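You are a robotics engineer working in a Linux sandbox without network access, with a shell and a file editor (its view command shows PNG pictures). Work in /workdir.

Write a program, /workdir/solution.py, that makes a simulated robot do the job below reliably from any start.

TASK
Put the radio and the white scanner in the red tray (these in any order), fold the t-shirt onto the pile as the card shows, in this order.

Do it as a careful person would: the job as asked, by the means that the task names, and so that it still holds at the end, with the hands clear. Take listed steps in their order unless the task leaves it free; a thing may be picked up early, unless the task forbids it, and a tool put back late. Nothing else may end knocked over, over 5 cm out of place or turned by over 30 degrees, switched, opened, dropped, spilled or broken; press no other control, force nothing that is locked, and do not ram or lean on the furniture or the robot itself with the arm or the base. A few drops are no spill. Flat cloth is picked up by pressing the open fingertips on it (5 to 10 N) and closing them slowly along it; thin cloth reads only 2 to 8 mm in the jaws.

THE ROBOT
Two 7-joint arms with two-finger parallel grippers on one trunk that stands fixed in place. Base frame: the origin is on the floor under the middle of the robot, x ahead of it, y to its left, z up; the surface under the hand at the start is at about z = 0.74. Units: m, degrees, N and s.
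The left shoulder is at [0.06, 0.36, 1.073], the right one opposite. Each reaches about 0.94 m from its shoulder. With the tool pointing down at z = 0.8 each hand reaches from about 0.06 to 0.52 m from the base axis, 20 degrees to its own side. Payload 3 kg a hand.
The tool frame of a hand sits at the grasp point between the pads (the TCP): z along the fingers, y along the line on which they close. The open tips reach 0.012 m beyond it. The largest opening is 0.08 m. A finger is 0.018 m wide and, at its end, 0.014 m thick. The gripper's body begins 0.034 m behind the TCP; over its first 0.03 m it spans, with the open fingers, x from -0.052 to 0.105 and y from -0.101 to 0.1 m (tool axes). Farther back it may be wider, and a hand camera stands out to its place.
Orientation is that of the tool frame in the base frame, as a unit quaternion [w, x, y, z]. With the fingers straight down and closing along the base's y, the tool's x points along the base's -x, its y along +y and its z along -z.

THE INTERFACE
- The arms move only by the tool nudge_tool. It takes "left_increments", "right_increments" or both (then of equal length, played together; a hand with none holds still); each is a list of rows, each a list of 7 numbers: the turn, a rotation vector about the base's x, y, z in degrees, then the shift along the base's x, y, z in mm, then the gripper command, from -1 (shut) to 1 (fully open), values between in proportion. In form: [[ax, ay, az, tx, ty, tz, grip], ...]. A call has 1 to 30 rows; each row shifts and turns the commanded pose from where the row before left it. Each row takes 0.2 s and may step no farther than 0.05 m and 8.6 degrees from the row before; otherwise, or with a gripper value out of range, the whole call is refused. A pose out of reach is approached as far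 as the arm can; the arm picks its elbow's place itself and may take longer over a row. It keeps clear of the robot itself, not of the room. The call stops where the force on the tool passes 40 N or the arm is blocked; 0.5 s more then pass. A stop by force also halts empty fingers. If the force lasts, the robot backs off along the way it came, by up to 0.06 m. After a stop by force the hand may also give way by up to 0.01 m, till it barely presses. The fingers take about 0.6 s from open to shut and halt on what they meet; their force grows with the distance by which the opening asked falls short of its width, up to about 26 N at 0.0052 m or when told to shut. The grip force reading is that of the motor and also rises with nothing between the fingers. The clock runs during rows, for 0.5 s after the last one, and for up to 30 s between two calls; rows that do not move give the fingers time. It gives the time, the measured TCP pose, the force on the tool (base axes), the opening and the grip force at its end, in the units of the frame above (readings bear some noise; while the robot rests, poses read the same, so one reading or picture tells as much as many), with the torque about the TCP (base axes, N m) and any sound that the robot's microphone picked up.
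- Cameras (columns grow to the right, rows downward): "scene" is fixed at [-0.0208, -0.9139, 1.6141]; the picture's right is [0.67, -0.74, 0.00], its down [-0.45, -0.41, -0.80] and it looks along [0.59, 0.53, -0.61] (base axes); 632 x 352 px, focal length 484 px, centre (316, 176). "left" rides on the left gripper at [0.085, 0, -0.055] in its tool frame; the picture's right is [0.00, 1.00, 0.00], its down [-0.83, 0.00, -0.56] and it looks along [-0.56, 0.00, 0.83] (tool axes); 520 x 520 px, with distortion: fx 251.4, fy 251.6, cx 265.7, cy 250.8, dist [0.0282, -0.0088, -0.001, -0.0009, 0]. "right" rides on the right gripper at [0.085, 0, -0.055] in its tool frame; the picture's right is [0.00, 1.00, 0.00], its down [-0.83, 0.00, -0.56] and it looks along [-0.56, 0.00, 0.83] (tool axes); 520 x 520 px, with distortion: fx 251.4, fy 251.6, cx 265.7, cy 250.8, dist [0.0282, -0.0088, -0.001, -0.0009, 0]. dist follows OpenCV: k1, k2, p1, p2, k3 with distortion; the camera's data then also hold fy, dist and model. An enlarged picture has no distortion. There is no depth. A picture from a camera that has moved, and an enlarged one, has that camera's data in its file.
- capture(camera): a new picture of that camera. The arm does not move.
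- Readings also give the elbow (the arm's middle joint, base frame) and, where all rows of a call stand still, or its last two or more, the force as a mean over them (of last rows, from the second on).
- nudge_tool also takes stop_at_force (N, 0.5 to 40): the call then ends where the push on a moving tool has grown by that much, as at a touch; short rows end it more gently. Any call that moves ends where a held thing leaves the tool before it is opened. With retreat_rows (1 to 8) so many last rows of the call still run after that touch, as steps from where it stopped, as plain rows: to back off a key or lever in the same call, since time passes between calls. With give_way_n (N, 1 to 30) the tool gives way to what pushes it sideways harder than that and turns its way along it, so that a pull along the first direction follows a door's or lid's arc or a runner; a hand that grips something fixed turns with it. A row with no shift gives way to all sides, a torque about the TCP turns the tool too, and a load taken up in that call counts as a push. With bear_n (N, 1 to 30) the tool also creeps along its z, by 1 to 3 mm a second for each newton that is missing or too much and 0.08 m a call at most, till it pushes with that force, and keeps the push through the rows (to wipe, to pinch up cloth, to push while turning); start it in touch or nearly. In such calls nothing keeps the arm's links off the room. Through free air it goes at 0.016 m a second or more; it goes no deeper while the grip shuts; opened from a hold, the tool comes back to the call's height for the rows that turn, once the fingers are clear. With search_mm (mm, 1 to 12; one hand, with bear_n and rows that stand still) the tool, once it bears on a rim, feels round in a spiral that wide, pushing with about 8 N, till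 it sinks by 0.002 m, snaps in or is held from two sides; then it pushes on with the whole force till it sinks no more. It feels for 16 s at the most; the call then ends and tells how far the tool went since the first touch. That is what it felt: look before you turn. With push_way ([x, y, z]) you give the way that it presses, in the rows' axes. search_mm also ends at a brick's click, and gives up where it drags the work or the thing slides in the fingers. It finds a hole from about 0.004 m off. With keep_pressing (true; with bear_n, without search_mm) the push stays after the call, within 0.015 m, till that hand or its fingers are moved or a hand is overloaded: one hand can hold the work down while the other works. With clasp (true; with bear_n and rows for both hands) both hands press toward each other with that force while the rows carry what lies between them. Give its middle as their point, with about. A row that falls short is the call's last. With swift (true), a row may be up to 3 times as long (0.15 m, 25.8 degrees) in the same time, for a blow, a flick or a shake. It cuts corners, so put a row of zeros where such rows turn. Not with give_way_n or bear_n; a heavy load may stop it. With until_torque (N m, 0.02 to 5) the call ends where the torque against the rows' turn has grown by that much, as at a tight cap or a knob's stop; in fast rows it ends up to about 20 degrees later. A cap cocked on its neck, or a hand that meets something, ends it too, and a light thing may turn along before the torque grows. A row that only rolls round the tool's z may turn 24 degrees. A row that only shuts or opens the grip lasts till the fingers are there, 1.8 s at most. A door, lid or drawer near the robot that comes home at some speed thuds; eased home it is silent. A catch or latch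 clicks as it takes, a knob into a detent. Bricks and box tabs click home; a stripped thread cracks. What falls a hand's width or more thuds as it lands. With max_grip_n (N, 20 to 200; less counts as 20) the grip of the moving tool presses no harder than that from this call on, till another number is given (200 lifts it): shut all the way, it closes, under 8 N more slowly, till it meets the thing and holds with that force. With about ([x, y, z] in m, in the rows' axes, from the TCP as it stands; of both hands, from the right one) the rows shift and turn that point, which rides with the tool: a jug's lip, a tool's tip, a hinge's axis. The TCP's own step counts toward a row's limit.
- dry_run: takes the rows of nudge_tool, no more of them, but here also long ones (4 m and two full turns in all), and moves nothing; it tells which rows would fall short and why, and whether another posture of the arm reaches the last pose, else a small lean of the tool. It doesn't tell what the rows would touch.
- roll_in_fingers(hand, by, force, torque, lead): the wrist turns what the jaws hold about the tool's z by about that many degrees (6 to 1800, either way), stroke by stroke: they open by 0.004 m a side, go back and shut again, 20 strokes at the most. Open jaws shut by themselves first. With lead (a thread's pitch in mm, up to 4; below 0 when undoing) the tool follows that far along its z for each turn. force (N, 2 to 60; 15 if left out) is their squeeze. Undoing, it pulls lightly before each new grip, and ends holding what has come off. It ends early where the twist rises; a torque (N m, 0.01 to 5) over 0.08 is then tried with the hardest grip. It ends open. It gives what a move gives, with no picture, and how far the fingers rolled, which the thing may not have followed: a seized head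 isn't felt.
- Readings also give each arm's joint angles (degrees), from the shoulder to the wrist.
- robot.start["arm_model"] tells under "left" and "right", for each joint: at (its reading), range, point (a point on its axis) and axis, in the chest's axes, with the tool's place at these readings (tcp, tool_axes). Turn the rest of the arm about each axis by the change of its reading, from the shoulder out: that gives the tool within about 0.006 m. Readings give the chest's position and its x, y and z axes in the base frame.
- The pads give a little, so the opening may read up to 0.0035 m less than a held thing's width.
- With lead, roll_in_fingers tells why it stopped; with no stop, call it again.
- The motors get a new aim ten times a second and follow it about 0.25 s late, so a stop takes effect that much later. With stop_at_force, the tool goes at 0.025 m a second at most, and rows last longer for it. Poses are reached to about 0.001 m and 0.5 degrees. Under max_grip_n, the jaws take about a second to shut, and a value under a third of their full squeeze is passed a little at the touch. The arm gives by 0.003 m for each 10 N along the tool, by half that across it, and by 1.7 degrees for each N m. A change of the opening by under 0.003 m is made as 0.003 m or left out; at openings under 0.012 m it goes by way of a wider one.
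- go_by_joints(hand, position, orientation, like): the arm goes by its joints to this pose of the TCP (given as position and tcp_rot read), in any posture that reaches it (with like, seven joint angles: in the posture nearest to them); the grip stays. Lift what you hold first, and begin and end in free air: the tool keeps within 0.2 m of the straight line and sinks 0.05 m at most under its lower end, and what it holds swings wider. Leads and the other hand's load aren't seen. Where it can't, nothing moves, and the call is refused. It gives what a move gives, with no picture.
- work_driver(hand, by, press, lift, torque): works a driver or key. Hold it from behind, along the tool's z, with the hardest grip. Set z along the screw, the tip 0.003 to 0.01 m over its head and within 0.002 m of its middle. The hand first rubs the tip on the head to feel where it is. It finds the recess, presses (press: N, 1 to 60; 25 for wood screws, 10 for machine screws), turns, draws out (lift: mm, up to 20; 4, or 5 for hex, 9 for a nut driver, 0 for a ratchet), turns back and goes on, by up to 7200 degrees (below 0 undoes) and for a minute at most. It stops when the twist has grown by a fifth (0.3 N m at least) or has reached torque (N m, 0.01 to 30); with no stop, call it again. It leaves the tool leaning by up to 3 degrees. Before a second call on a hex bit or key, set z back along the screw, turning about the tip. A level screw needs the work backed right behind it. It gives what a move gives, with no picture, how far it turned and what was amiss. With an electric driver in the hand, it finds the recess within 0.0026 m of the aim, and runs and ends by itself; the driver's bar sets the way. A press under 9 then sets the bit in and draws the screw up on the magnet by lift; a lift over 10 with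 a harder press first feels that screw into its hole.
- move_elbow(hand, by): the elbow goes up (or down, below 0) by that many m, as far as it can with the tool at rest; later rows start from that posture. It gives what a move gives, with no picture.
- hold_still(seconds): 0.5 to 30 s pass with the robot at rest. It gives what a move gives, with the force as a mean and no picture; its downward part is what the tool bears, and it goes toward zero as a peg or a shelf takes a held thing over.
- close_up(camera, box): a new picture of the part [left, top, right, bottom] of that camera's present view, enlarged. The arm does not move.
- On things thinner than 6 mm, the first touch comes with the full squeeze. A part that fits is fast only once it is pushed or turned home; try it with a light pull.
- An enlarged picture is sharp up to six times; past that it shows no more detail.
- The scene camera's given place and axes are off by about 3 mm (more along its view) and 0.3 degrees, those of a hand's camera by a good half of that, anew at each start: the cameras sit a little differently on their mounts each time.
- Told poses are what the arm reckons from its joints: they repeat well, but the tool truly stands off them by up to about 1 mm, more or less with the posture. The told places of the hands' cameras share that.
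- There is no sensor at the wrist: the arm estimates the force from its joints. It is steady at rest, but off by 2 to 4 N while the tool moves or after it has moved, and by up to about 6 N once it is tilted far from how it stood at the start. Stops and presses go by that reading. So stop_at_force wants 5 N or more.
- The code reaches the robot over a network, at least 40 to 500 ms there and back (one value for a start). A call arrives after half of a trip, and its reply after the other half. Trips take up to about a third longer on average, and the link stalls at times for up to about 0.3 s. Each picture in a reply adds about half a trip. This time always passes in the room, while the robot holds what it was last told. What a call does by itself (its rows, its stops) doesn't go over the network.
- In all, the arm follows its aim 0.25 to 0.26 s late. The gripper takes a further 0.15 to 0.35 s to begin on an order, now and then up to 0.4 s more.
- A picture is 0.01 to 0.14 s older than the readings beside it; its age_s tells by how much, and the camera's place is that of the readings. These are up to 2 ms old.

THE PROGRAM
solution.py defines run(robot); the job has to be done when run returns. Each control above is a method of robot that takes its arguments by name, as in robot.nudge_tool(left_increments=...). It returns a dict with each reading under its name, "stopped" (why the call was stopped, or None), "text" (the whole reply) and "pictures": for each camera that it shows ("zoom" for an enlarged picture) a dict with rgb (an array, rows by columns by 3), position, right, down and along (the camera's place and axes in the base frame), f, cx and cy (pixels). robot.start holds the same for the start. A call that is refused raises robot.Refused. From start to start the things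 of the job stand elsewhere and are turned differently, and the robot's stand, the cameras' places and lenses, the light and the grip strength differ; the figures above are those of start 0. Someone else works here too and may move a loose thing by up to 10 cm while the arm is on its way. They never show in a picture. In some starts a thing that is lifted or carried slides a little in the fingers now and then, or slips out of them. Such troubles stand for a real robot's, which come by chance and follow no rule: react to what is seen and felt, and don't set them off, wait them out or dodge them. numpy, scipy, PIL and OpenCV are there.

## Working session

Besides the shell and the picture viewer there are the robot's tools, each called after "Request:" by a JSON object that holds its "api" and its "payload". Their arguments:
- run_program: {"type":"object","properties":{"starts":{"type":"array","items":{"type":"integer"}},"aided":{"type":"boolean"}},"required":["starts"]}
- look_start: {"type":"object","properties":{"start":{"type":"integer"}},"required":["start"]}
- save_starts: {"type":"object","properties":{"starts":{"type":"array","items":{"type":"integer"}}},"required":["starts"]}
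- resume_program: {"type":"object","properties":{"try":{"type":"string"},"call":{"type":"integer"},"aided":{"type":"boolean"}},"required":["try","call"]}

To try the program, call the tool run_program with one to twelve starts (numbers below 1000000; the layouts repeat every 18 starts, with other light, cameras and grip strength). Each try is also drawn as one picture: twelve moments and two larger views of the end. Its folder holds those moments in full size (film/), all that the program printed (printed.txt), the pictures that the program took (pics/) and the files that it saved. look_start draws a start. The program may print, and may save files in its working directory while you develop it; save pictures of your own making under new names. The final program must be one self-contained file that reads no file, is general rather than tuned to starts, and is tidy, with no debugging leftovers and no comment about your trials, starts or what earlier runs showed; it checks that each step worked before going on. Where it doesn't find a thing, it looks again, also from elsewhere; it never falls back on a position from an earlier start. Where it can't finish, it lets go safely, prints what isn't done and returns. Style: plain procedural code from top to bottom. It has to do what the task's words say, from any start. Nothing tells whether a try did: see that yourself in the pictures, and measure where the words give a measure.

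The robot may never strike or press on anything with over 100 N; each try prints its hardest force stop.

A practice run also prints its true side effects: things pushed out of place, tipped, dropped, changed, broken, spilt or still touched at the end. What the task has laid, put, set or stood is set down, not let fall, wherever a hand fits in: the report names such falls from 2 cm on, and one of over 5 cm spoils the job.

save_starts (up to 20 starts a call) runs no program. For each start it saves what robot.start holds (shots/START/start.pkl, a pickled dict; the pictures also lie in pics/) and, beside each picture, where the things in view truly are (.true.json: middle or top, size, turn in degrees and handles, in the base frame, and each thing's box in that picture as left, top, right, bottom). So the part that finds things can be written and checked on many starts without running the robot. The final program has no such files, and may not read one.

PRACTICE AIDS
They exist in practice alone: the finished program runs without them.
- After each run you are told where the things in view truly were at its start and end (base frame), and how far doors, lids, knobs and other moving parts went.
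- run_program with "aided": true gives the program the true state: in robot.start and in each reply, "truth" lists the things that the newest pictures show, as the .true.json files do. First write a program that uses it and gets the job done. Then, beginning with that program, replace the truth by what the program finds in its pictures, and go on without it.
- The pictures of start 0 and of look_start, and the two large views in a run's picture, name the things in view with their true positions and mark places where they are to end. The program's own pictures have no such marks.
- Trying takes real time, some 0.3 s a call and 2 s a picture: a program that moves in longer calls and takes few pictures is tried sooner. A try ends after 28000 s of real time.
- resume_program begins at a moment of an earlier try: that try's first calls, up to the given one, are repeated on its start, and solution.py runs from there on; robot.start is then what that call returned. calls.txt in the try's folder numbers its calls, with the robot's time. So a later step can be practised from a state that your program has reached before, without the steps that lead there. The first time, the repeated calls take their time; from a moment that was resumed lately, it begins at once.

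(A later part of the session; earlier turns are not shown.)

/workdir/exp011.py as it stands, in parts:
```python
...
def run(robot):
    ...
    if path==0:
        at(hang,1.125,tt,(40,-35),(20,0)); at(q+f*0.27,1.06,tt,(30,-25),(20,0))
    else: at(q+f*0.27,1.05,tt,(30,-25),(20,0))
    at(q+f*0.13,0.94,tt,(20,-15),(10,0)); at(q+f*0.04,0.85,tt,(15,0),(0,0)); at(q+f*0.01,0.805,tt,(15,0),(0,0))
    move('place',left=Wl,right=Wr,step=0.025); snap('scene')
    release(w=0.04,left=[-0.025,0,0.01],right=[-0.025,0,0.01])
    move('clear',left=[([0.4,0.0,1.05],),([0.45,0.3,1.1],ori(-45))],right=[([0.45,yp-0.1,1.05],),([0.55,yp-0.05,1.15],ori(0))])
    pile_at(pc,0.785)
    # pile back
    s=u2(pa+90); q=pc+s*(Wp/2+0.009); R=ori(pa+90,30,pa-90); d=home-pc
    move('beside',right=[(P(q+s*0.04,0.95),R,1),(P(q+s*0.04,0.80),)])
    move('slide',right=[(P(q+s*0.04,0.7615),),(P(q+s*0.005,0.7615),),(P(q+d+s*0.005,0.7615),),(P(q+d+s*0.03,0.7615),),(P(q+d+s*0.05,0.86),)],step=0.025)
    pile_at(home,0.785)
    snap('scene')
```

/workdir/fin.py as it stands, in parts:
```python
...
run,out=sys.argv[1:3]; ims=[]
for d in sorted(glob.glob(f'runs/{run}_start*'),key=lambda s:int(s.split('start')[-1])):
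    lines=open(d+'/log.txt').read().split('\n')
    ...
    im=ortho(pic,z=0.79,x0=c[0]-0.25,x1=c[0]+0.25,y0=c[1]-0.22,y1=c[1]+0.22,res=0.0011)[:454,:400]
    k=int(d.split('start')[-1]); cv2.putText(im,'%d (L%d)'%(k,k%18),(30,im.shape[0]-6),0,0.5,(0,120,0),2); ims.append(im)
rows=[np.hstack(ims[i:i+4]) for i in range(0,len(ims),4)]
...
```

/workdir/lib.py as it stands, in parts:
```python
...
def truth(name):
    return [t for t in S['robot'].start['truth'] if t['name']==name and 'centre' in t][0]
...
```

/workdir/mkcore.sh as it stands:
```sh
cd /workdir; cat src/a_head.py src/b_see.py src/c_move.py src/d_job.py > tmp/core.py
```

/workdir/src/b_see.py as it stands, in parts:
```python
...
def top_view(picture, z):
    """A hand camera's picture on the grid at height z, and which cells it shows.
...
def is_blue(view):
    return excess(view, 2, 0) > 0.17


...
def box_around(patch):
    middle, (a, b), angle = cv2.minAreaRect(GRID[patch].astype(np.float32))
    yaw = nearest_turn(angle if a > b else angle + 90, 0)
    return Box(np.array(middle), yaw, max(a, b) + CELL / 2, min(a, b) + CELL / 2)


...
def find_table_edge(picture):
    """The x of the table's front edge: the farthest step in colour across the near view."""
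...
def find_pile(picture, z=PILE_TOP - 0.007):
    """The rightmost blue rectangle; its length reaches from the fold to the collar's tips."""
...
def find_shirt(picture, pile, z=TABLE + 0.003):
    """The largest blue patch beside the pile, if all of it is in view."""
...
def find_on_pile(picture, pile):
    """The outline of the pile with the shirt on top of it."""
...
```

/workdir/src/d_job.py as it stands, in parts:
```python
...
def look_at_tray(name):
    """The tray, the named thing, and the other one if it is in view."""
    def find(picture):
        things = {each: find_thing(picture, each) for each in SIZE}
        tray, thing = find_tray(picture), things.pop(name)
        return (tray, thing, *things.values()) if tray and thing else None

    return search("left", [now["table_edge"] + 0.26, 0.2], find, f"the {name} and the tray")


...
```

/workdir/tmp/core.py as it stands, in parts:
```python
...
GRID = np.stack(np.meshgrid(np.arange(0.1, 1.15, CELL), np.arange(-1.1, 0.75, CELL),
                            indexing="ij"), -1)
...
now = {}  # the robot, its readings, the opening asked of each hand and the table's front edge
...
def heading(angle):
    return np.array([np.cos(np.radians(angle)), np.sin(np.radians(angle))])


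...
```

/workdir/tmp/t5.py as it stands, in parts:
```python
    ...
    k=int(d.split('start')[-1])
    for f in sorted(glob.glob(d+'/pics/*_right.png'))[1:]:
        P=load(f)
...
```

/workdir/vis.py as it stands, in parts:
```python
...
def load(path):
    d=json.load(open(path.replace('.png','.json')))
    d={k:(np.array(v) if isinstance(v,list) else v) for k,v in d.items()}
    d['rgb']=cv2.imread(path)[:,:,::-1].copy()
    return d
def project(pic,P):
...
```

Request:
{"api": "run_program", "payload": {"starts": [1008,1009,1010,1011,1012,1013,1014,1015,1016,1017,1018,1019]}}

```text
start 1008: the program ran to its end; ended at 282 s after 124 calls; force stops 0; side effects: none; picture: runs/037_start1008/film.png
truly, at the start (base frame, m): radio middle [0.536, 0.11, 0.753], turned 100.0 degrees; red tray top [0.52, 0.37, 0.744], turned -90.0 degrees; white scanner middle [0.646, 0.198, 0.751], turned 91.0 degrees; blue t-shirt middle [0.598, -0.207, 0.762], its own corners (two of the hem, then the upper outer ends) [[0.565, -0.283, 0.743], [0.381, -0.166, 0.742], [0.73, 0.066, 0.748], [0.513, -0.348, 0.741]], the middle of its top edge [0.802, -0.24, 0.742], 37% lying open; red tray middle [0.52, 0.37, 0.755], turned -90.0 degrees
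truly, at the end (base frame, m): radio middle [0.578, 0.372, 0.757], turned 90.0 degrees; red tray top [0.52, 0.37, 0.744], turned -90.0 degrees; white scanner middle [0.466, 0.372, 0.755], turned 91.0 degrees; blue t-shirt middle [0.473, -0.628, 0.794], its own corners (two of the hem, then the upper outer ends) [[0.596, -0.607, 0.786], [0.569, -0.696, 0.798], [0.564, -0.681, 0.791], [0.545, -0.558, 0.789]], the middle of its top edge [0.667, -0.623, 0.781], 28% lying open; red tray middle [0.52, 0.37, 0.755], turned -90.0 degrees

start 1009: the program ran to its end; ended at 288 s after 119 calls; force stops 0; side effects: none; picture: runs/037_start1009/film.png
truly, at the start (base frame, m): radio middle [0.487, 0.168, 0.753], turned -1.0 degrees; red tray top [0.52, 0.37, 0.744], turned -90.0 degrees; white scanner middle [0.767, 0.15, 0.751], turned 19.0 degrees; blue t-shirt middle [0.506, -0.213, 0.762], its own corners (two of the hem, then the upper outer ends) [[0.475, -0.29, 0.743], [0.289, -0.177, 0.742], [0.633, 0.062, 0.748], [0.424, -0.356, 0.741]], the middle of its top edge [0.712, -0.243, 0.742], 37% lying open; red tray middle [0.52, 0.37, 0.755], turned -90.0 degrees
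truly, at the end (base frame, m): radio middle [0.467, 0.371, 0.757], turned -90.0 degrees; red tray top [0.52, 0.37, 0.744], turned -90.0 degrees; white scanner middle [0.58, 0.371, 0.755], turned -89.0 degrees; blue t-shirt middle [0.495, -0.557, 0.794], its own corners (two of the hem, then the upper outer ends) [[0.624, -0.48, 0.784], [0.639, -0.632, 0.784], [0.6, -0.608, 0.789], [0.558, -0.463, 0.796]], the middle of its top edge [0.68, -0.531, 0.781], 29% lying open; red tray middle [0.52, 0.37, 0.755], turned -90.0 degrees

start 1010: the program ran to its end; ended at 331 s after 123 calls; force stops 0; side effects: none; picture: runs/037_start1010/film.png
truly, at the start (base frame, m): radio middle [0.3, 0.021, 0.753], turned -95.0 degrees; red tray top [0.47, 0.22, 0.744], turned -90.0 degrees; white scanner middle [0.396, -0.018, 0.751], turned -47.0 degrees; blue t-shirt middle [0.565, -0.345, 0.762], its own corners (two of the hem, then the upper outer ends) [[0.54, -0.424, 0.743], [0.345, -0.327, 0.742], [0.668, -0.06, 0.748], [0.495, -0.494, 0.741]], the middle of its top edge [0.772, -0.357, 0.742], 37% lying open; red tray middle [0.47, 0.22, 0.755], turned -90.0 degrees
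truly, at the end (base frame, m): radio middle [0.41, 0.213, 0.757], turned -90.0 degrees; red tray top [0.47, 0.22, 0.744], turned -90.0 degrees; white scanner middle [0.525, 0.22, 0.755], turned -90.0 degrees; blue t-shirt middle [0.418, -0.752, 0.793], its own corners (two of the hem, then the upper outer ends) [[0.544, -0.685, 0.783], [0.549, -0.808, 0.785], [0.498, -0.836, 0.812], [0.495, -0.68, 0.793]], the middle of its top edge [0.603, -0.766, 0.781], 28% lying open

start 1011: the program ran to its end; ended at 282 s after 119 calls; force stops 0; side effects: none; picture: runs/037_start1011/film.png
truly, at the start (base frame, m): radio middle [0.556, -0.043, 0.753], turned -142.0 degrees; red tray top [0.67, 0.27, 0.744], turned -90.0 degrees; white scanner middle [0.706, 0.061, 0.751], turned -19.0 degrees; blue t-shirt middle [0.701, -0.306, 0.762], its own corners (two of the hem, then the upper outer ends) [[0.668, -0.382, 0.743], [0.484, -0.265, 0.742], [0.834, -0.033, 0.748], [0.615, -0.447, 0.741]], the middle of its top edge [0.905, -0.34, 0.742], 37% lying open; red tray middle [0.67, 0.27, 0.755], turned -90.0 degrees
truly, at the end (base frame, m): radio middle [0.61, 0.267, 0.757], turned -91.0 degrees; red tray top [0.67, 0.27, 0.744], turned -90.0 degrees; white scanner middle [0.726, 0.27, 0.755], turned -90.0 degrees; blue t-shirt middle [0.625, -0.687, 0.793], its own corners (two of the hem, then the upper outer ends) [[0.751, -0.613, 0.784], [0.766, -0.733, 0.784], [0.713, -0.76, 0.8], [0.691, -0.601, 0.797]], the middle of its top edge [0.815, -0.646, 0.781], 28% lying open

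start 1012: the program ran to its end; ended at 300 s after 128 calls; force stops 0; side effects: none; picture: runs/037_start1012/film.png
truly, at the start (base frame, m): radio middle [0.388, 0.159, 0.753], turned 179.0 degrees; red tray top [0.47, 0.42, 0.744], turned -90.0 degrees; white scanner middle [0.626, 0.248, 0.751], turned -118.0 degrees; blue t-shirt middle [0.581, -0.14, 0.762], its own corners (two of the hem, then the upper outer ends) [[0.559, -0.22, 0.743], [0.36, -0.129, 0.742], [0.675, 0.149, 0.748], [0.516, -0.291, 0.741]], the middle of its top edge [0.788, -0.145, 0.742], 37% lying open; red tray middle [0.47, 0.42, 0.755], turned -90.0 degrees
truly, at the end (base frame, m): radio middle [0.413, 0.421, 0.757], turned 89.0 degrees; red tray top [0.47, 0.42, 0.744], turned -90.0 degrees; white scanner middle [0.528, 0.423, 0.755], turned -90.0 degrees; blue t-shirt middle [0.402, -0.515, 0.793], its own corners (two of the hem, then the upper outer ends) [[0.534, -0.463, 0.783], [0.532, -0.573, 0.782], [0.492, -0.571, 0.79], [0.489, -0.454, 0.798]], the middle of its top edge [0.589, -0.514, 0.781], 28% lying open; red tray middle [0.47, 0.42, 0.755], turned -90.0 degrees

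start 1013: the program ran to its end; ended at 306 s after 119 calls; force stops 0; side effects: none; picture: runs/037_start1013/film.png
truly, at the start (base frame, m): radio middle [0.477, 0.062, 0.753], turned -87.0 degrees; red tray top [0.52, 0.27, 0.744], turned -90.0 degrees; white scanner middle [0.673, 0.105, 0.751], turned 18.0 degrees; blue t-shirt middle [0.612, -0.291, 0.762], its own corners (two of the hem, then the upper outer ends) [[0.585, -0.369, 0.743], [0.393, -0.266, 0.742], [0.724, -0.009, 0.748], [0.537, -0.438, 0.741]], the middle of its top edge [0.818, -0.31, 0.742], 37% lying open; red tray middle [0.52, 0.27, 0.755], turned -90.0 degrees
truly, at the end (base frame, m): radio middle [0.461, 0.263, 0.757], turned -90.0 degrees; red tray top [0.52, 0.27, 0.744], turned -90.0 degrees; white scanner middle [0.575, 0.269, 0.755], turned -90.0 degrees; blue t-shirt middle [0.499, -0.715, 0.794], its own corners (two of the hem, then the upper outer ends) [[0.614, -0.649, 0.781], [0.646, -0.804, 0.789], [0.595, -0.786, 0.802], [0.565, -0.64, 0.8]], the middle of its top edge [0.687, -0.7, 0.781], 27% lying open; red tray middle [0.52, 0.27, 0.755], turned -90.0 degrees

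start 1014: the program ran to its end; ended at 304 s after 128 calls; force stops 0; side effects: none; picture: runs/037_start1014/film.png
truly, at the start (base frame, m): radio middle [0.431, 0.11, 0.753], turned 81.0 degrees; red tray top [0.47, 0.37, 0.744], turned -90.0 degrees; white scanner middle [0.606, 0.232, 0.751], turned 73.0 degrees; blue t-shirt middle [0.487, -0.194, 0.762], its own corners (two of the hem, then the upper outer ends) [[0.457, -0.272, 0.743], [0.268, -0.163, 0.742], [0.608, 0.084, 0.748], [0.408, -0.338, 0.741]], the middle of its top edge [0.693, -0.219, 0.742], 37% lying open; red tray middle [0.47, 0.37, 0.755], turned -90.0 degrees
truly, at the end (base frame, m): radio middle [0.414, 0.372, 0.757], turned 90.0 degrees; red tray top [0.47, 0.37, 0.744], turned -90.0 degrees; white scanner middle [0.528, 0.375, 0.755], turned 90.0 degrees; blue t-shirt middle [0.417, -0.571, 0.795], its own corners (two of the hem, then the upper outer ends) [[0.531, -0.553, 0.797], [0.54, -0.646, 0.783], [0.467, -0.625, 0.804], [0.487, -0.501, 0.795]], the middle of its top edge [0.6, -0.57, 0.781], 27% lying open; red tray middle [0.47, 0.37, 0.755], turned -90.0 degrees

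start 1015: the program ran to its end; ended at 268 s after 119 calls; force stops 0; side effects: none; picture: runs/037_start1015/film.png
truly, at the start (base frame, m): radio middle [0.361, 0.122, 0.753], turned -20.0 degrees; red tray top [0.52, 0.37, 0.744], turned -90.0 degrees; white scanner middle [0.706, 0.235, 0.751], turned 152.0 degrees; blue t-shirt middle [0.585, -0.193, 0.762], its own corners (two of the hem, then the upper outer ends) [[0.547, -0.267, 0.742], [0.372, -0.136, 0.742], [0.738, 0.069, 0.748], [0.49, -0.327, 0.741]], the middle of its top edge [0.787, -0.242, 0.742], 37% lying open; red tray middle [0.52, 0.37, 0.755], turned -90.0 degrees
truly, at the end (base frame, m): radio middle [0.463, 0.37, 0.757], turned -89.0 degrees; red tray top [0.52, 0.37, 0.744], turned -90.0 degrees; white scanner middle [0.577, 0.373, 0.755], turned 91.0 degrees; blue t-shirt middle [0.49, -0.575, 0.794], its own corners (two of the hem, then the upper outer ends) [[0.607, -0.541, 0.783], [0.612, -0.654, 0.79], [0.568, -0.662, 0.802], [0.572, -0.506, 0.801]], the middle of its top edge [0.675, -0.597, 0.781], 28% lying open; red tray middle [0.52, 0.37, 0.755], turned -90.0 degrees

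start 1016: the program ran to its end; ended at 286 s after 123 calls; force stops 0; side effects: none; picture: runs/037_start1016/film.png
truly, at the start (base frame, m): radio middle [0.546, 0.135, 0.753], turned -3.0 degrees; red tray top [0.52, 0.42, 0.744], turned -90.0 degrees; white scanner middle [0.587, 0.245, 0.751], turned -35.0 degrees; blue t-shirt middle [0.549, -0.141, 0.762], its own corners (two of the hem, then the upper outer ends) [[0.512, -0.215, 0.743], [0.335, -0.088, 0.742], [0.697, 0.124, 0.748], [0.456, -0.277, 0.741]], the middle of its top edge [0.751, -0.186, 0.742], 37% lying open; red tray middle [0.52, 0.42, 0.755], turned -90.0 degrees
truly, at the end (base frame, m): radio middle [0.579, 0.421, 0.757], turned -92.0 degrees; red tray top [0.52, 0.42, 0.744], turned -90.0 degrees; white scanner middle [0.464, 0.421, 0.755], turned -90.0 degrees; blue t-shirt middle [0.486, -0.569, 0.796], its own corners (two of the hem, then the upper outer ends) [[0.616, -0.503, 0.784], [0.61, -0.661, 0.783], [0.577, -0.63, 0.801], [0.551, -0.489, 0.796]], the middle of its top edge [0.673, -0.571, 0.781], 27% lying open; red tray middle [0.52, 0.42, 0.755], turned -90.0 degrees

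start 1017: the program ran to its end; ended at 271 s after 123 calls; force stops 0; side effects: none; picture: runs/037_start1017/film.png
truly, at the start (base frame, m): radio middle [0.328, 0.083, 0.753], turned 75.0 degrees; red tray top [0.47, 0.37, 0.744], turned -90.0 degrees; white scanner middle [0.434, 0.077, 0.751], turned 115.0 degrees; blue t-shirt middle [0.489, -0.215, 0.762], its own corners (two of the hem, then the upper outer ends) [[0.457, -0.292, 0.743], [0.272, -0.177, 0.742], [0.618, 0.06, 0.748], [0.406, -0.357, 0.741]], the middle of its top edge [0.694, -0.246, 0.742], 37% lying open; red tray middle [0.47, 0.37, 0.755], turned -90.0 degrees
truly, at the end (base frame, m): radio middle [0.415, 0.372, 0.757], turned 90.0 degrees; red tray top [0.47, 0.37, 0.744], turned -90.0 degrees; white scanner middle [0.529, 0.376, 0.755], turned 90.0 degrees; blue t-shirt middle [0.436, -0.626, 0.795], its own corners (two of the hem, then the upper outer ends) [[0.574, -0.525, 0.794], [0.567, -0.676, 0.781], [0.537, -0.689, 0.802], [0.49, -0.523, 0.798]], the middle of its top edge [0.617, -0.602, 0.781], 28% lying open; red tray middle [0.47, 0.37, 0.755], turned -90.0 degrees

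start 1018: the program ran to its end; ended at 294 s after 124 calls; force stops 0; side effects: none; picture: runs/037_start1018/film.png
truly, at the start (base frame, m): radio middle [0.434, 0.099, 0.753], turned -116.0 degrees; red tray top [0.52, 0.37, 0.744], turned -90.0 degrees; white scanner middle [0.591, 0.206, 0.751], turned 76.0 degrees; blue t-shirt middle [0.547, -0.195, 0.762], its own corners (two of the hem, then the upper outer ends) [[0.516, -0.272, 0.743], [0.329, -0.161, 0.742], [0.671, 0.082, 0.748], [0.466, -0.339, 0.741]], the middle of its top edge [0.752, -0.222, 0.742], 37% lying open; red tray middle [0.52, 0.37, 0.755], turned -90.0 degrees
truly, at the end (base frame, m): radio middle [0.462, 0.359, 0.757], turned -90.0 degrees; red tray top [0.52, 0.37, 0.744], turned -90.0 degrees; white scanner middle [0.577, 0.368, 0.755], turned 90.0 degrees; blue t-shirt middle [0.494, -0.532, 0.793], its own corners (two of the hem, then the upper outer ends) [[0.611, -0.505, 0.782], [0.608, -0.668, 0.786], [0.584, -0.621, 0.796], [0.569, -0.446, 0.802]], the middle of its top edge [0.676, -0.54, 0.781], 28% lying open; red tray middle [0.52, 0.37, 0.755], turned -90.0 degrees

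start 1019: the program ran to its end; ended at 329 s after 128 calls; force stops 0; side effects: none; picture: runs/037_start1019/film.png
truly, at the start (base frame, m): radio middle [0.303, 0.048, 0.753], turned 151.0 degrees; red tray top [0.47, 0.22, 0.744], turned -90.0 degrees; white scanner middle [0.507, -0.018, 0.751], turned 122.0 degrees; blue t-shirt middle [0.497, -0.335, 0.762], its own corners (two of the hem, then the upper outer ends) [[0.467, -0.412, 0.743], [0.279, -0.302, 0.742], [0.619, -0.057, 0.748], [0.417, -0.479, 0.741]], the middle of its top edge [0.703, -0.361, 0.742], 37% lying open; red tray middle [0.47, 0.22, 0.755], turned -90.0 degrees
truly, at the end (base frame, m): radio middle [0.413, 0.225, 0.757], turned 90.0 degrees; red tray top [0.47, 0.22, 0.744], turned -90.0 degrees; white scanner middle [0.527, 0.223, 0.755], turned 90.0 degrees; blue t-shirt middle [0.422, -0.774, 0.794], its own corners (two of the hem, then the upper outer ends) [[0.545, -0.725, 0.782], [0.546, -0.846, 0.783], [0.505, -0.832, 0.803], [0.478, -0.693, 0.797]], the middle of its top edge [0.604, -0.755, 0.781], 28% lying open
```

```bash
cd /workdir; tail -22 runs/037_start1010/calls.txt | cut -c1-110; ls runs/037_start1010/pics | grep png | tail -7 | tr '\n' ' '; sed -n 1,40p vis.py
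```

```text
102 263.3 s nudge_tool
103 264.6 s nudge_tool
104 266.1 s nudge_tool
105 268.6 s nudge_tool
106 276.2 s nudge_tool
107 281.5 s nudge_tool
108 288.1 s nudge_tool
109 290.4 s nudge_tool
110 294.0 s go_by_joints
111 296.8 s go_by_joints
112 297.1 s capture
113 298.4 s nudge_tool
114 299.5 s nudge_tool
115 300.6 s nudge_tool
116 301.6 s nudge_tool
117 305.7 s nudge_tool
118 308.4 s nudge_tool
119 323.8 s nudge_tool
120 324.9 s nudge_tool
121 326.8 s nudge_tool
122 330.3 s go_by_joints
123 330.6 s capture
080_right.png 094_right.png 116_right.png 118_right.png 127_right.png 146_right.png 158_right.png import cv2, json, numpy as np
def load(path):
    d=json.load(open(path.replace('.png','.json')))
    d={k:(np.array(v) if isinstance(v,list) else v) for k,v in d.items()}
    d['rgb']=cv2.imread(path)[:,:,::-1].copy()
    return d
def project(pic,P):
    d=np.asarray(P,float)-pic['position']
    z=d@pic['along']; x=d@pic['right']/z; y=d@pic['down']/z
    if pic.get('dist') is not None:
        k1,k2,p1,p2,k3=pic['dist']; r2=np.minimum(x*x+y*y,2.5); g=1+k1*r2+k2*r2**2+k3*r2**3
        x,y=x*g+2*p1*x*y+p2*(r2+2*x*x), y*g+p1*(r2+2*y*y)+2*p2*x*y
    u=pic['f']*x+pic['cx']; v=pic.get('fy',pic['f'])*y+pic['cy']
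    u=np.where(z>0.01,u,-1e4)
    return np.stack([u,v],-1)
def ortho(pic,z=0.742,x0=0.1,x1=1.1,y0=-0.9,y1=0.7,res=0.0015,grid=True):
    xs=np.arange(x1,x0,-res); ys=np.arange(y1,y0,-res)
    X,Y=np.meshgrid(xs,ys,indexing='ij')
    uv=project(pic,np.stack([X,Y,np.full_like(X,z)],-1)).astype(np.float32)
    im=cv2.remap(pic['rgb'][:,:,::-1],uv[...,0],uv[...,1],cv2.INTER_CUBIC)
    if grid:
        ov=im.copy()
        for x in np.arange(np.ceil(x0*10)/10,x1,0.1):
            r=int(round((x1-x)/res)); cv2.line(ov,(0,r),(im.shape[1],r),(0,255,255),1); cv2.putText(im,'%.1f'%x,(2,r-2),0,0.4,(0,0,255),1)
        for y in np.arange(np.ceil(y0*10)/10,y1,0.1):
            c=int(round((y1-y)/res)); cv2.line(ov,(c,0),(c,im.shape[0]),(0,255,255),1); cv2.putText(im,'%.1f'%y,(c+2,12),0,0.4,(0,0,255),1)
        im=cv2.addWeighted(im,0.75,ov,0.25,0)
    return im
```

```bash
cd /workdir; cat > chk.py <<'E'
import sys,glob
sys.path.insert(0,'tmp'); import core as C
from vis import *
# chk.py run out : shirt after the turn-over, in the frame of the bare pile (red), +25 mm (yellow)
run,out=sys.argv[1:3]; ims=[]; res=0.0011
for d in sorted(glob.glob(f'runs/{run}_start*'),key=lambda s:int(s.split('start')[-1])):
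    k=int(d.split('start')[-1])
    C.now.pop('table_edge',None); C.now['table_edge']=e=C.find_table_edge(load(d+'/pics/003_left.png'))
    F=sorted(glob.glob(d+'/pics/*_right.png')); P=[p for p in map(load,F[-9:]) if p['position'][2]>1.1]
    def area(p):
        v,s=C.top_view(p,0.76); return (C.is_blue(v)&s&(C.GRID[...,0]<e+0.62)&(C.GRID[...,0]>e-0.05)&(C.GRID[...,1]<0.2)).sum()*4e-6
    i=max(j for j,p in enumerate(P) if area(p)>0.14)
    if i>=len(P)-2: print(k,'no turn-over'); continue
    pile=C.find_pile(P[i]); a,b=C.heading(pile.yaw),C.heading(pile.yaw+90)
    U,W=np.meshgrid(np.arange(.225,-.225,-res),np.arange(.2,-.2,-res),indexing='ij'); XY=pile.middle+U[...,None]*a+W[...,None]*b
    uv=project(P[-2],np.dstack([XY,np.full(U.shape,0.787)])).astype(np.float32)
    im=cv2.remap(P[-2]['rgb'][:,:,::-1],uv[...,0],uv[...,1],cv2.INTER_CUBIC).astype(np.float32)
    im=(im*150/np.median(im[190:230,100:260,0][im[190:230,100:260,2]<120])*1.15).clip(0,255).astype(np.uint8)
    px=lambda u,w:(int((.2-w)/res),int((.225-u)/res))
    for m,c in ((0,(0,0,255)),(0.025,(0,200,255))): cv2.rectangle(im,px(pile.length/2+m,pile.width/2+m),px(-pile.length/2-m,-pile.width/2-m),c,1)
    cv2.line(im,px(.225,0),px(.16,0),(0,0,255),1)
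    pts=C.GRID[C.find_on_pile(P[-2],pile)]-pile.middle
    o=[(pts@v).max()-h for v,h in ((a,pile.length/2),(-a,pile.length/2),(b,pile.width/2),(-b,pile.width/2))]
    home=C.find_pile(P[i-1]); end=C.find_pile(P[-1],0.787)
    print(k,'L%d'%(k%18),'over far/near/left/right',np.round(np.array(o)*1000).astype(int).tolist(),'tucks',len(P)-3-i,'pile back',None if not(home and end) else ((end.middle-home.middle)*1000).round().tolist())
    cv2.putText(im,'%d (L%d)'%(k,k%18),(30,im.shape[0]-4),0,0.5,(0,120,0),2); ims.append(im)
rows=[np.hstack(ims[i:i+4]) for i in range(0,len(ims),4)]
W=max(r.shape[1] for r in rows)
cv2.imwrite(out,np.vstack([np.pad(r,((0,0),(0,W-r.shape[1]),(0,0))) for r in rows]))
E
sh mkcore.sh; python3 chk.py 037 tmp/fin.png
```

```text
1008 L0 over far/near/left/right [5, 17, 0, 9] tucks 1 pile back [-3.0, -9.0]
1009 L1 over far/near/left/right [3, 19, 16, 3] tucks 0 pile back [-1.0, 3.0]
1010 L2 over far/near/left/right [4, 15, -1, 7] tucks 0 pile back [-2.0, -8.0]
1011 L3 over far/near/left/right [9, 20, 1, 10] tucks 0 pile back [-15.0, -10.0]
1012 L4 over far/near/left/right [4, 15, 0, 7] tucks 0 pile back [-5.0, -7.0]
1013 L5 over far/near/left/right [3, 12, 1, 6] tucks 0 pile back [1.0, -2.0]
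1014 L6 over far/near/left/right [4, 10, 7, 2] tucks 1 pile back [-5.0, -0.0]
1015 L7 over far/near/left/right [6, 14, 2, 12] tucks 0 pile back [-6.0, -9.0]Traceback (most recent call last):
  File "/workdir/chk.py", line 8, in <module>
    C.now.pop('table_edge',None); C.now['table_edge']=e=C.find_table_edge(load(d+'/pics/003_left.png'))
                                                                          ~~~~^^^^^^^^^^^^^^^^^^^^^^^^
  File "/workdir/vis.py", line 3, in load
    d=json.load(open(path.replace('.png','.json')))
                ~~~~^^^^^^^^^^^^^^^^^^^^^^^^^^^^^^
FileNotFoundError: [Errno 2] No such file or directory: 'runs/037_start1016/pics/003_left.json'
```

View /workdir/tmp/fin.png

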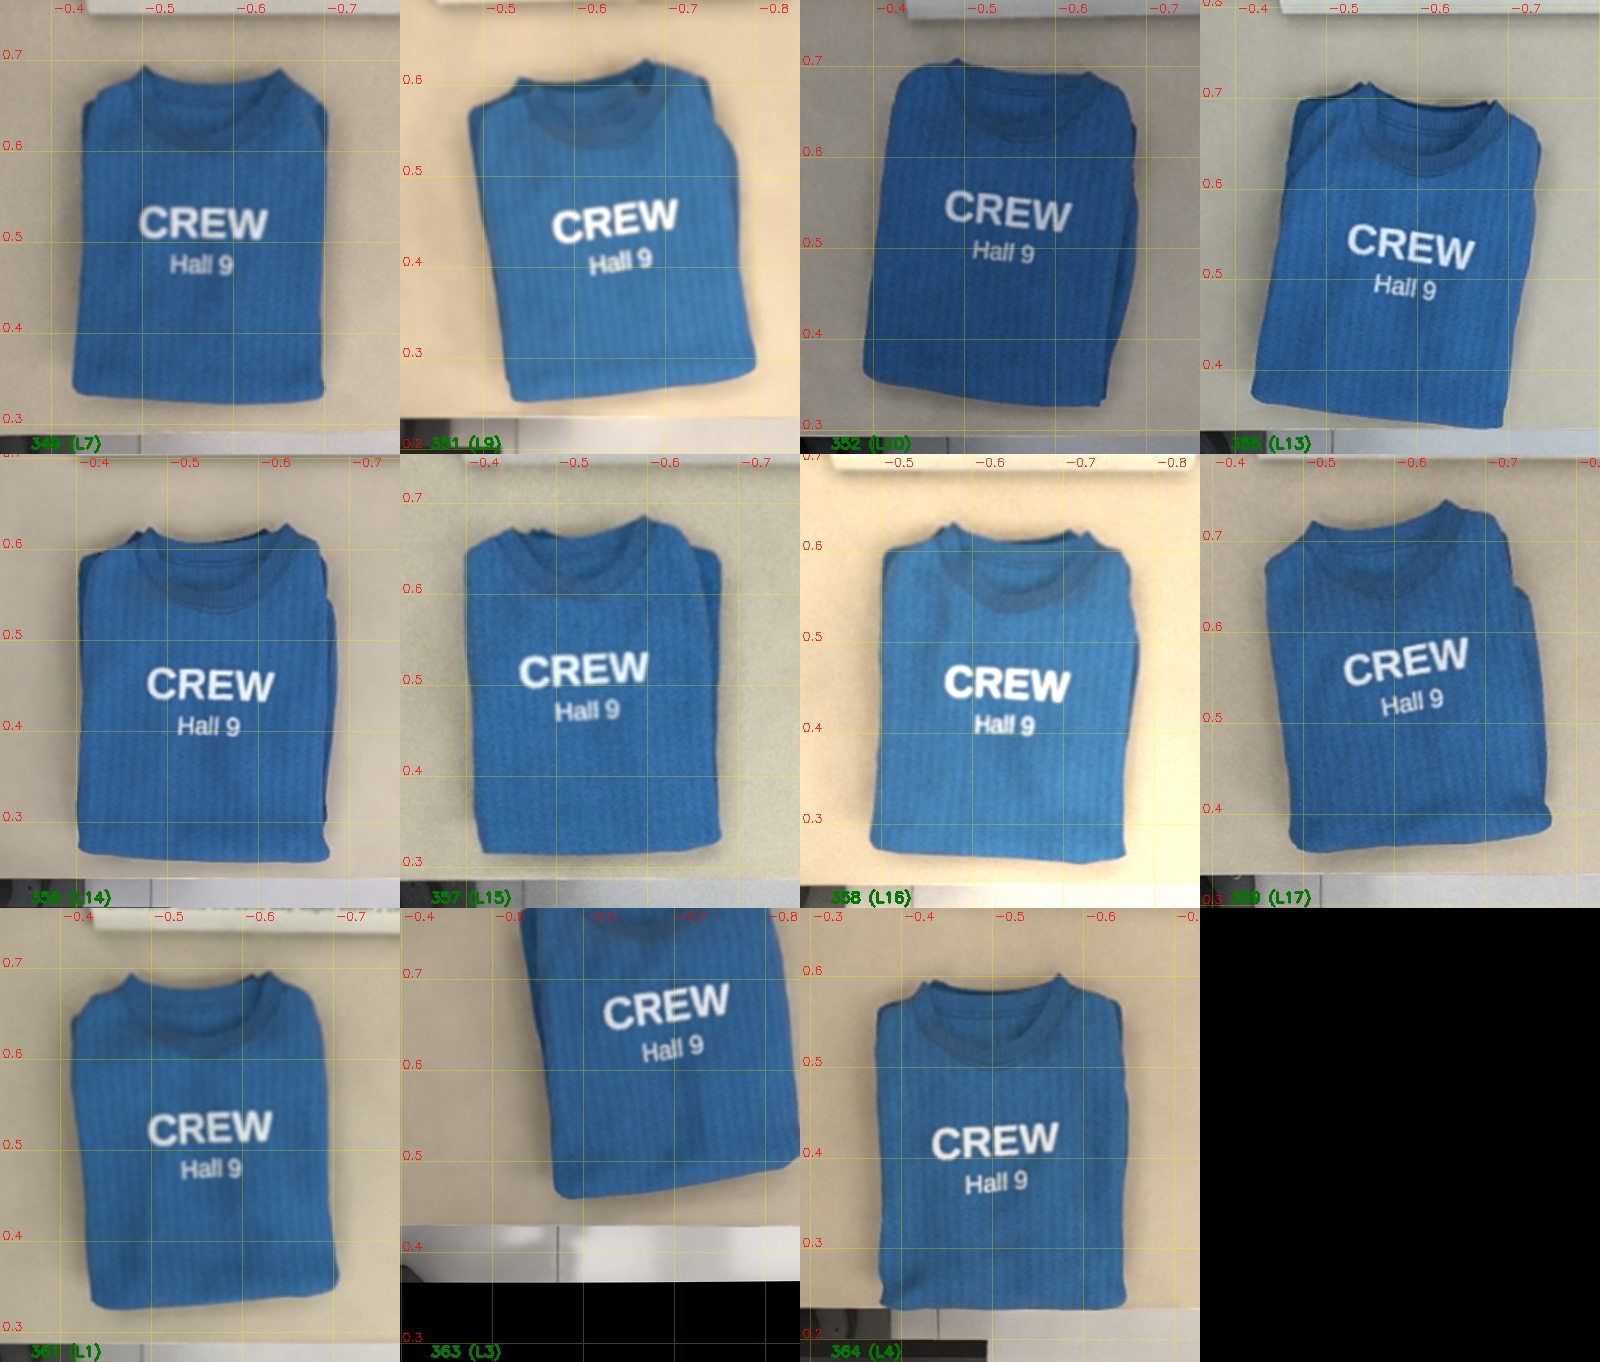

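```bash
cd /workdir; sed -i "s#load(d+'/pics/003_left.png')#load(sorted(glob.glob(d+'/pics/*_left.png'))[1])#" chk.py; python3 chk.py 037 tmp/fin.png | tail -4; head -5 runs/037_start1016/calls.txt
```

```text
1016 L8 over far/near/left/right [7, 10, -1, 6] tucks 0 pile back [-0.0, -6.0]
1017 L9 over far/near/left/right [3, 9, 6, 8] tucks 0 pile back [4.0, -1.0]
1018 L10 over far/near/left/right [9, 8, 8, 3] tucks 1 pile back [-9.0, 5.0]
1019 L11 over far/near/left/right [-1, 14, 7, 6] tucks 1 pile back [2.0, -4.0]
1 2.8 s go_by_joints
2 5.3 s go_by_joints
3 5.5 s capture
4 6.7 s go_by_joints
5 6.9 s capture
```

View /workdir/tmp/fin.png

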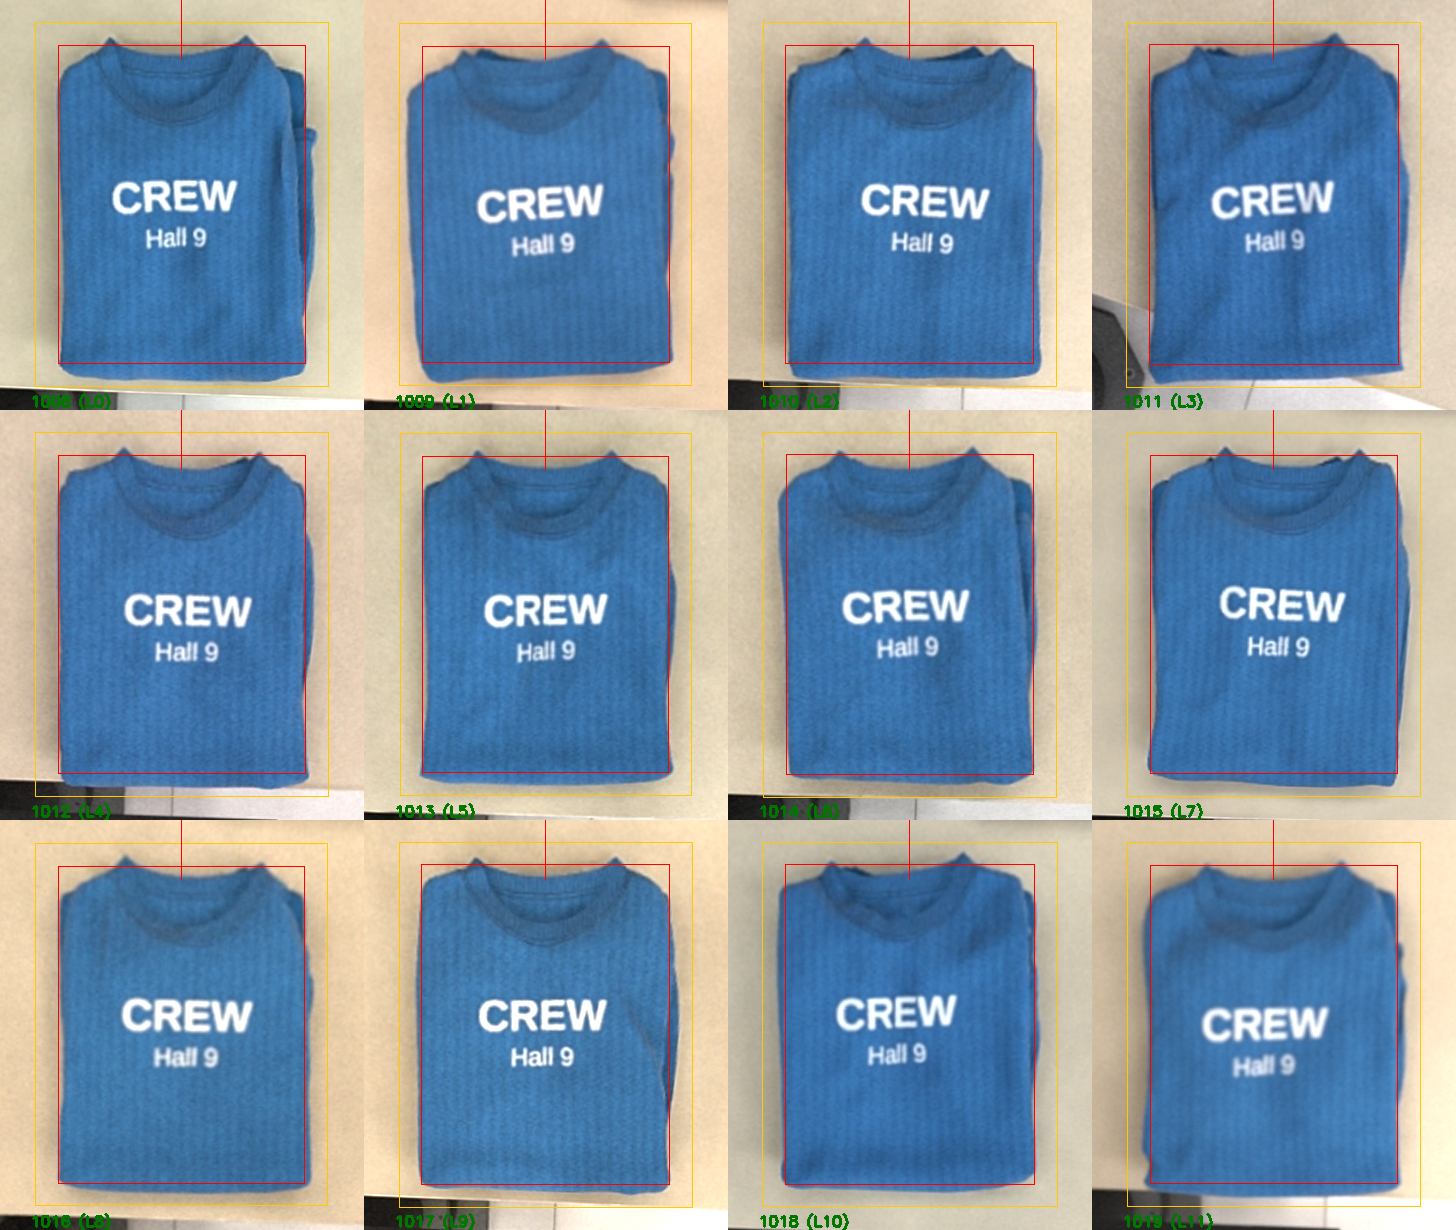

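```bash
cd /workdir; python3 - <<'E'
import json
T=[json.loads(l) for l in open('runs/036_start349/truth.txt')]
s=[t for n,t in T if t['name']=='blue t-shirt'][-1]; p=[t for n,t in T if t['name'].startswith('folded')][-2:]
print({k:(v if len(str(v))<200 else '...') for k,v in s.items()})
for q in p: print({k:(v if len(str(v))<200 else '...') for k,v in q.items()})
E
sed -i 's/if i>=len(P)-2: print/P=[p for p in P]\n    if i>=len(P)-2: print/' chk.py; python3 chk.py 036 tmp/o.png
```

```text
{'name': 'blue t-shirt', 'centre': [0.489, -0.563, 0.793], 'corners': [[0.332, -0.695, 0.797], [0.659, -0.691, 0.787], [0.665, -0.451, 0.795], [0.342, -0.425, 0.8]], 'top_z': 0.817, 'own_corners': [[0.614, -0.536, 0.789], [0.615, -0.618, 0.781], [0.566, -0.62, 0.8], [0.577, -0.493, 0.797]], 'lies_open': 0.27, 'neck': [0.678, -0.578, 0.781]}
{'name': 'folded blue t-shirt', 'centre': [0.514, -0.565, 0.769], 'size': [0.286, 0.372, 0.02], 'yaw': -91.0, 'tilt': 0, 'foot_top_z': [0.76, 0.779]}
{'name': 'folded blue t-shirt', 'centre': [0.531, -0.571, 0.749], 'size': [0.286, 0.372, 0.02], 'yaw': -93.0, 'tilt': 0, 'foot_top_z': [0.736, 0.762]}
349 L7 over far/near/left/right [4, 13, 6, -1] tucks 0 pile back [-6.0, -1.0]
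351 L9 over far/near/left/right [-5, 16, -2, 16] tucks 0 pile back [-2.0, -13.0]
352 L10 over far/near/left/right [14, 5, 4, 11] tucks 1 pile back [-6.0, -6.0]
353 no turn-over
355 L13 over far/near/left/right [-4, 16, -1, 8] tucks 0 pile back [-28.0, -1.0]
356 L14 over far/near/left/right [1, 17, 0, 11] tucks 0 pile back [-10.0, -8.0]
357 L15 over far/near/left/right [10, 12, 9, -1] tucks 0 pile back None
358 L16 over far/near/left/right [-2, 17, 0, 13] tucks 0 pile back [-12.0, -5.0]
359 L17 over far/near/left/right [7, 18, 6, 16] tucks 0 pile back [1.0, -6.0]
361 L1 over far/near/left/right [6, 12, 3, 5] tucks 0 pile back [0.0, -2.0]
363 L3 over far/near/left/right [2, 15, 8, 6] tucks 0 pile back [-8.0, -9.0]
364 L4 over far/near/left/right [-3, 18, 1, 2] tucks 1 pile back [-9.0, -2.0]
```

```bash
cd /workdir; cat > tk.py <<'E'
import sys,glob
sys.path.insert(0,'tmp'); import core as C
from vis import *
# tk.py out dirs : packet before turn-over / after turn-over / after tuck
ims=[]; res=0.0013
for d in sys.argv[2:]:
    d='runs/'+d
    C.now.pop('table_edge',None); C.now['table_edge']=e=C.find_table_edge(load(sorted(glob.glob(d+'/pics/*_left.png'))[1]))
    F=sorted(glob.glob(d+'/pics/*_right.png')); P=[p for p in map(load,F[-10:]) if p['position'][2]>1.1]
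    def area(p):
        v,s=C.top_view(p,0.76); return (C.is_blue(v)&s&(C.GRID[...,0]<e+0.62)&(C.GRID[...,0]>e-0.05)&(C.GRID[...,1]<0.2)).sum()*4e-6
    i=max(j for j,p in enumerate(P) if area(p)>0.14); pile=C.find_pile(P[i]); col=[]
    for p,mid,yaw,z in ((P[i-2],C.box_around(C.find_shirt(P[i-2],C.find_pile(P[i-1]))).middle,-90,0.75),(P[i+1],pile.middle,pile.yaw,.787),(P[-2],pile.middle,pile.yaw,.787)):
        a,b=C.heading(yaw),C.heading(yaw+90)
        U,W=np.meshgrid(np.arange(.205,-.205,-res),np.arange(.175,-.175,-res),indexing='ij'); XY=mid+U[...,None]*a+W[...,None]*b
        uv=project(p,np.dstack([XY,np.full(U.shape,z)])).astype(np.float32)
        im=cv2.remap(p['rgb'][:,:,::-1],uv[...,0],uv[...,1],cv2.INTER_CUBIC).astype(np.float32)
        col.append((im*185/np.median(im[200:260,80:200,0])).clip(0,255).astype(np.uint8))
    cv2.putText(col[0],d[5:],(5,14),0,0.5,(0,0,200),1); ims.append(np.vstack(col))
cv2.imwrite(sys.argv[1],np.hstack(ims))
E
python3 tk.py tmp/o.png 037_start1008 037_start1014 037_start1018 037_start1019 036_start352 036_start364 && echo ok
```

```text
ok
```

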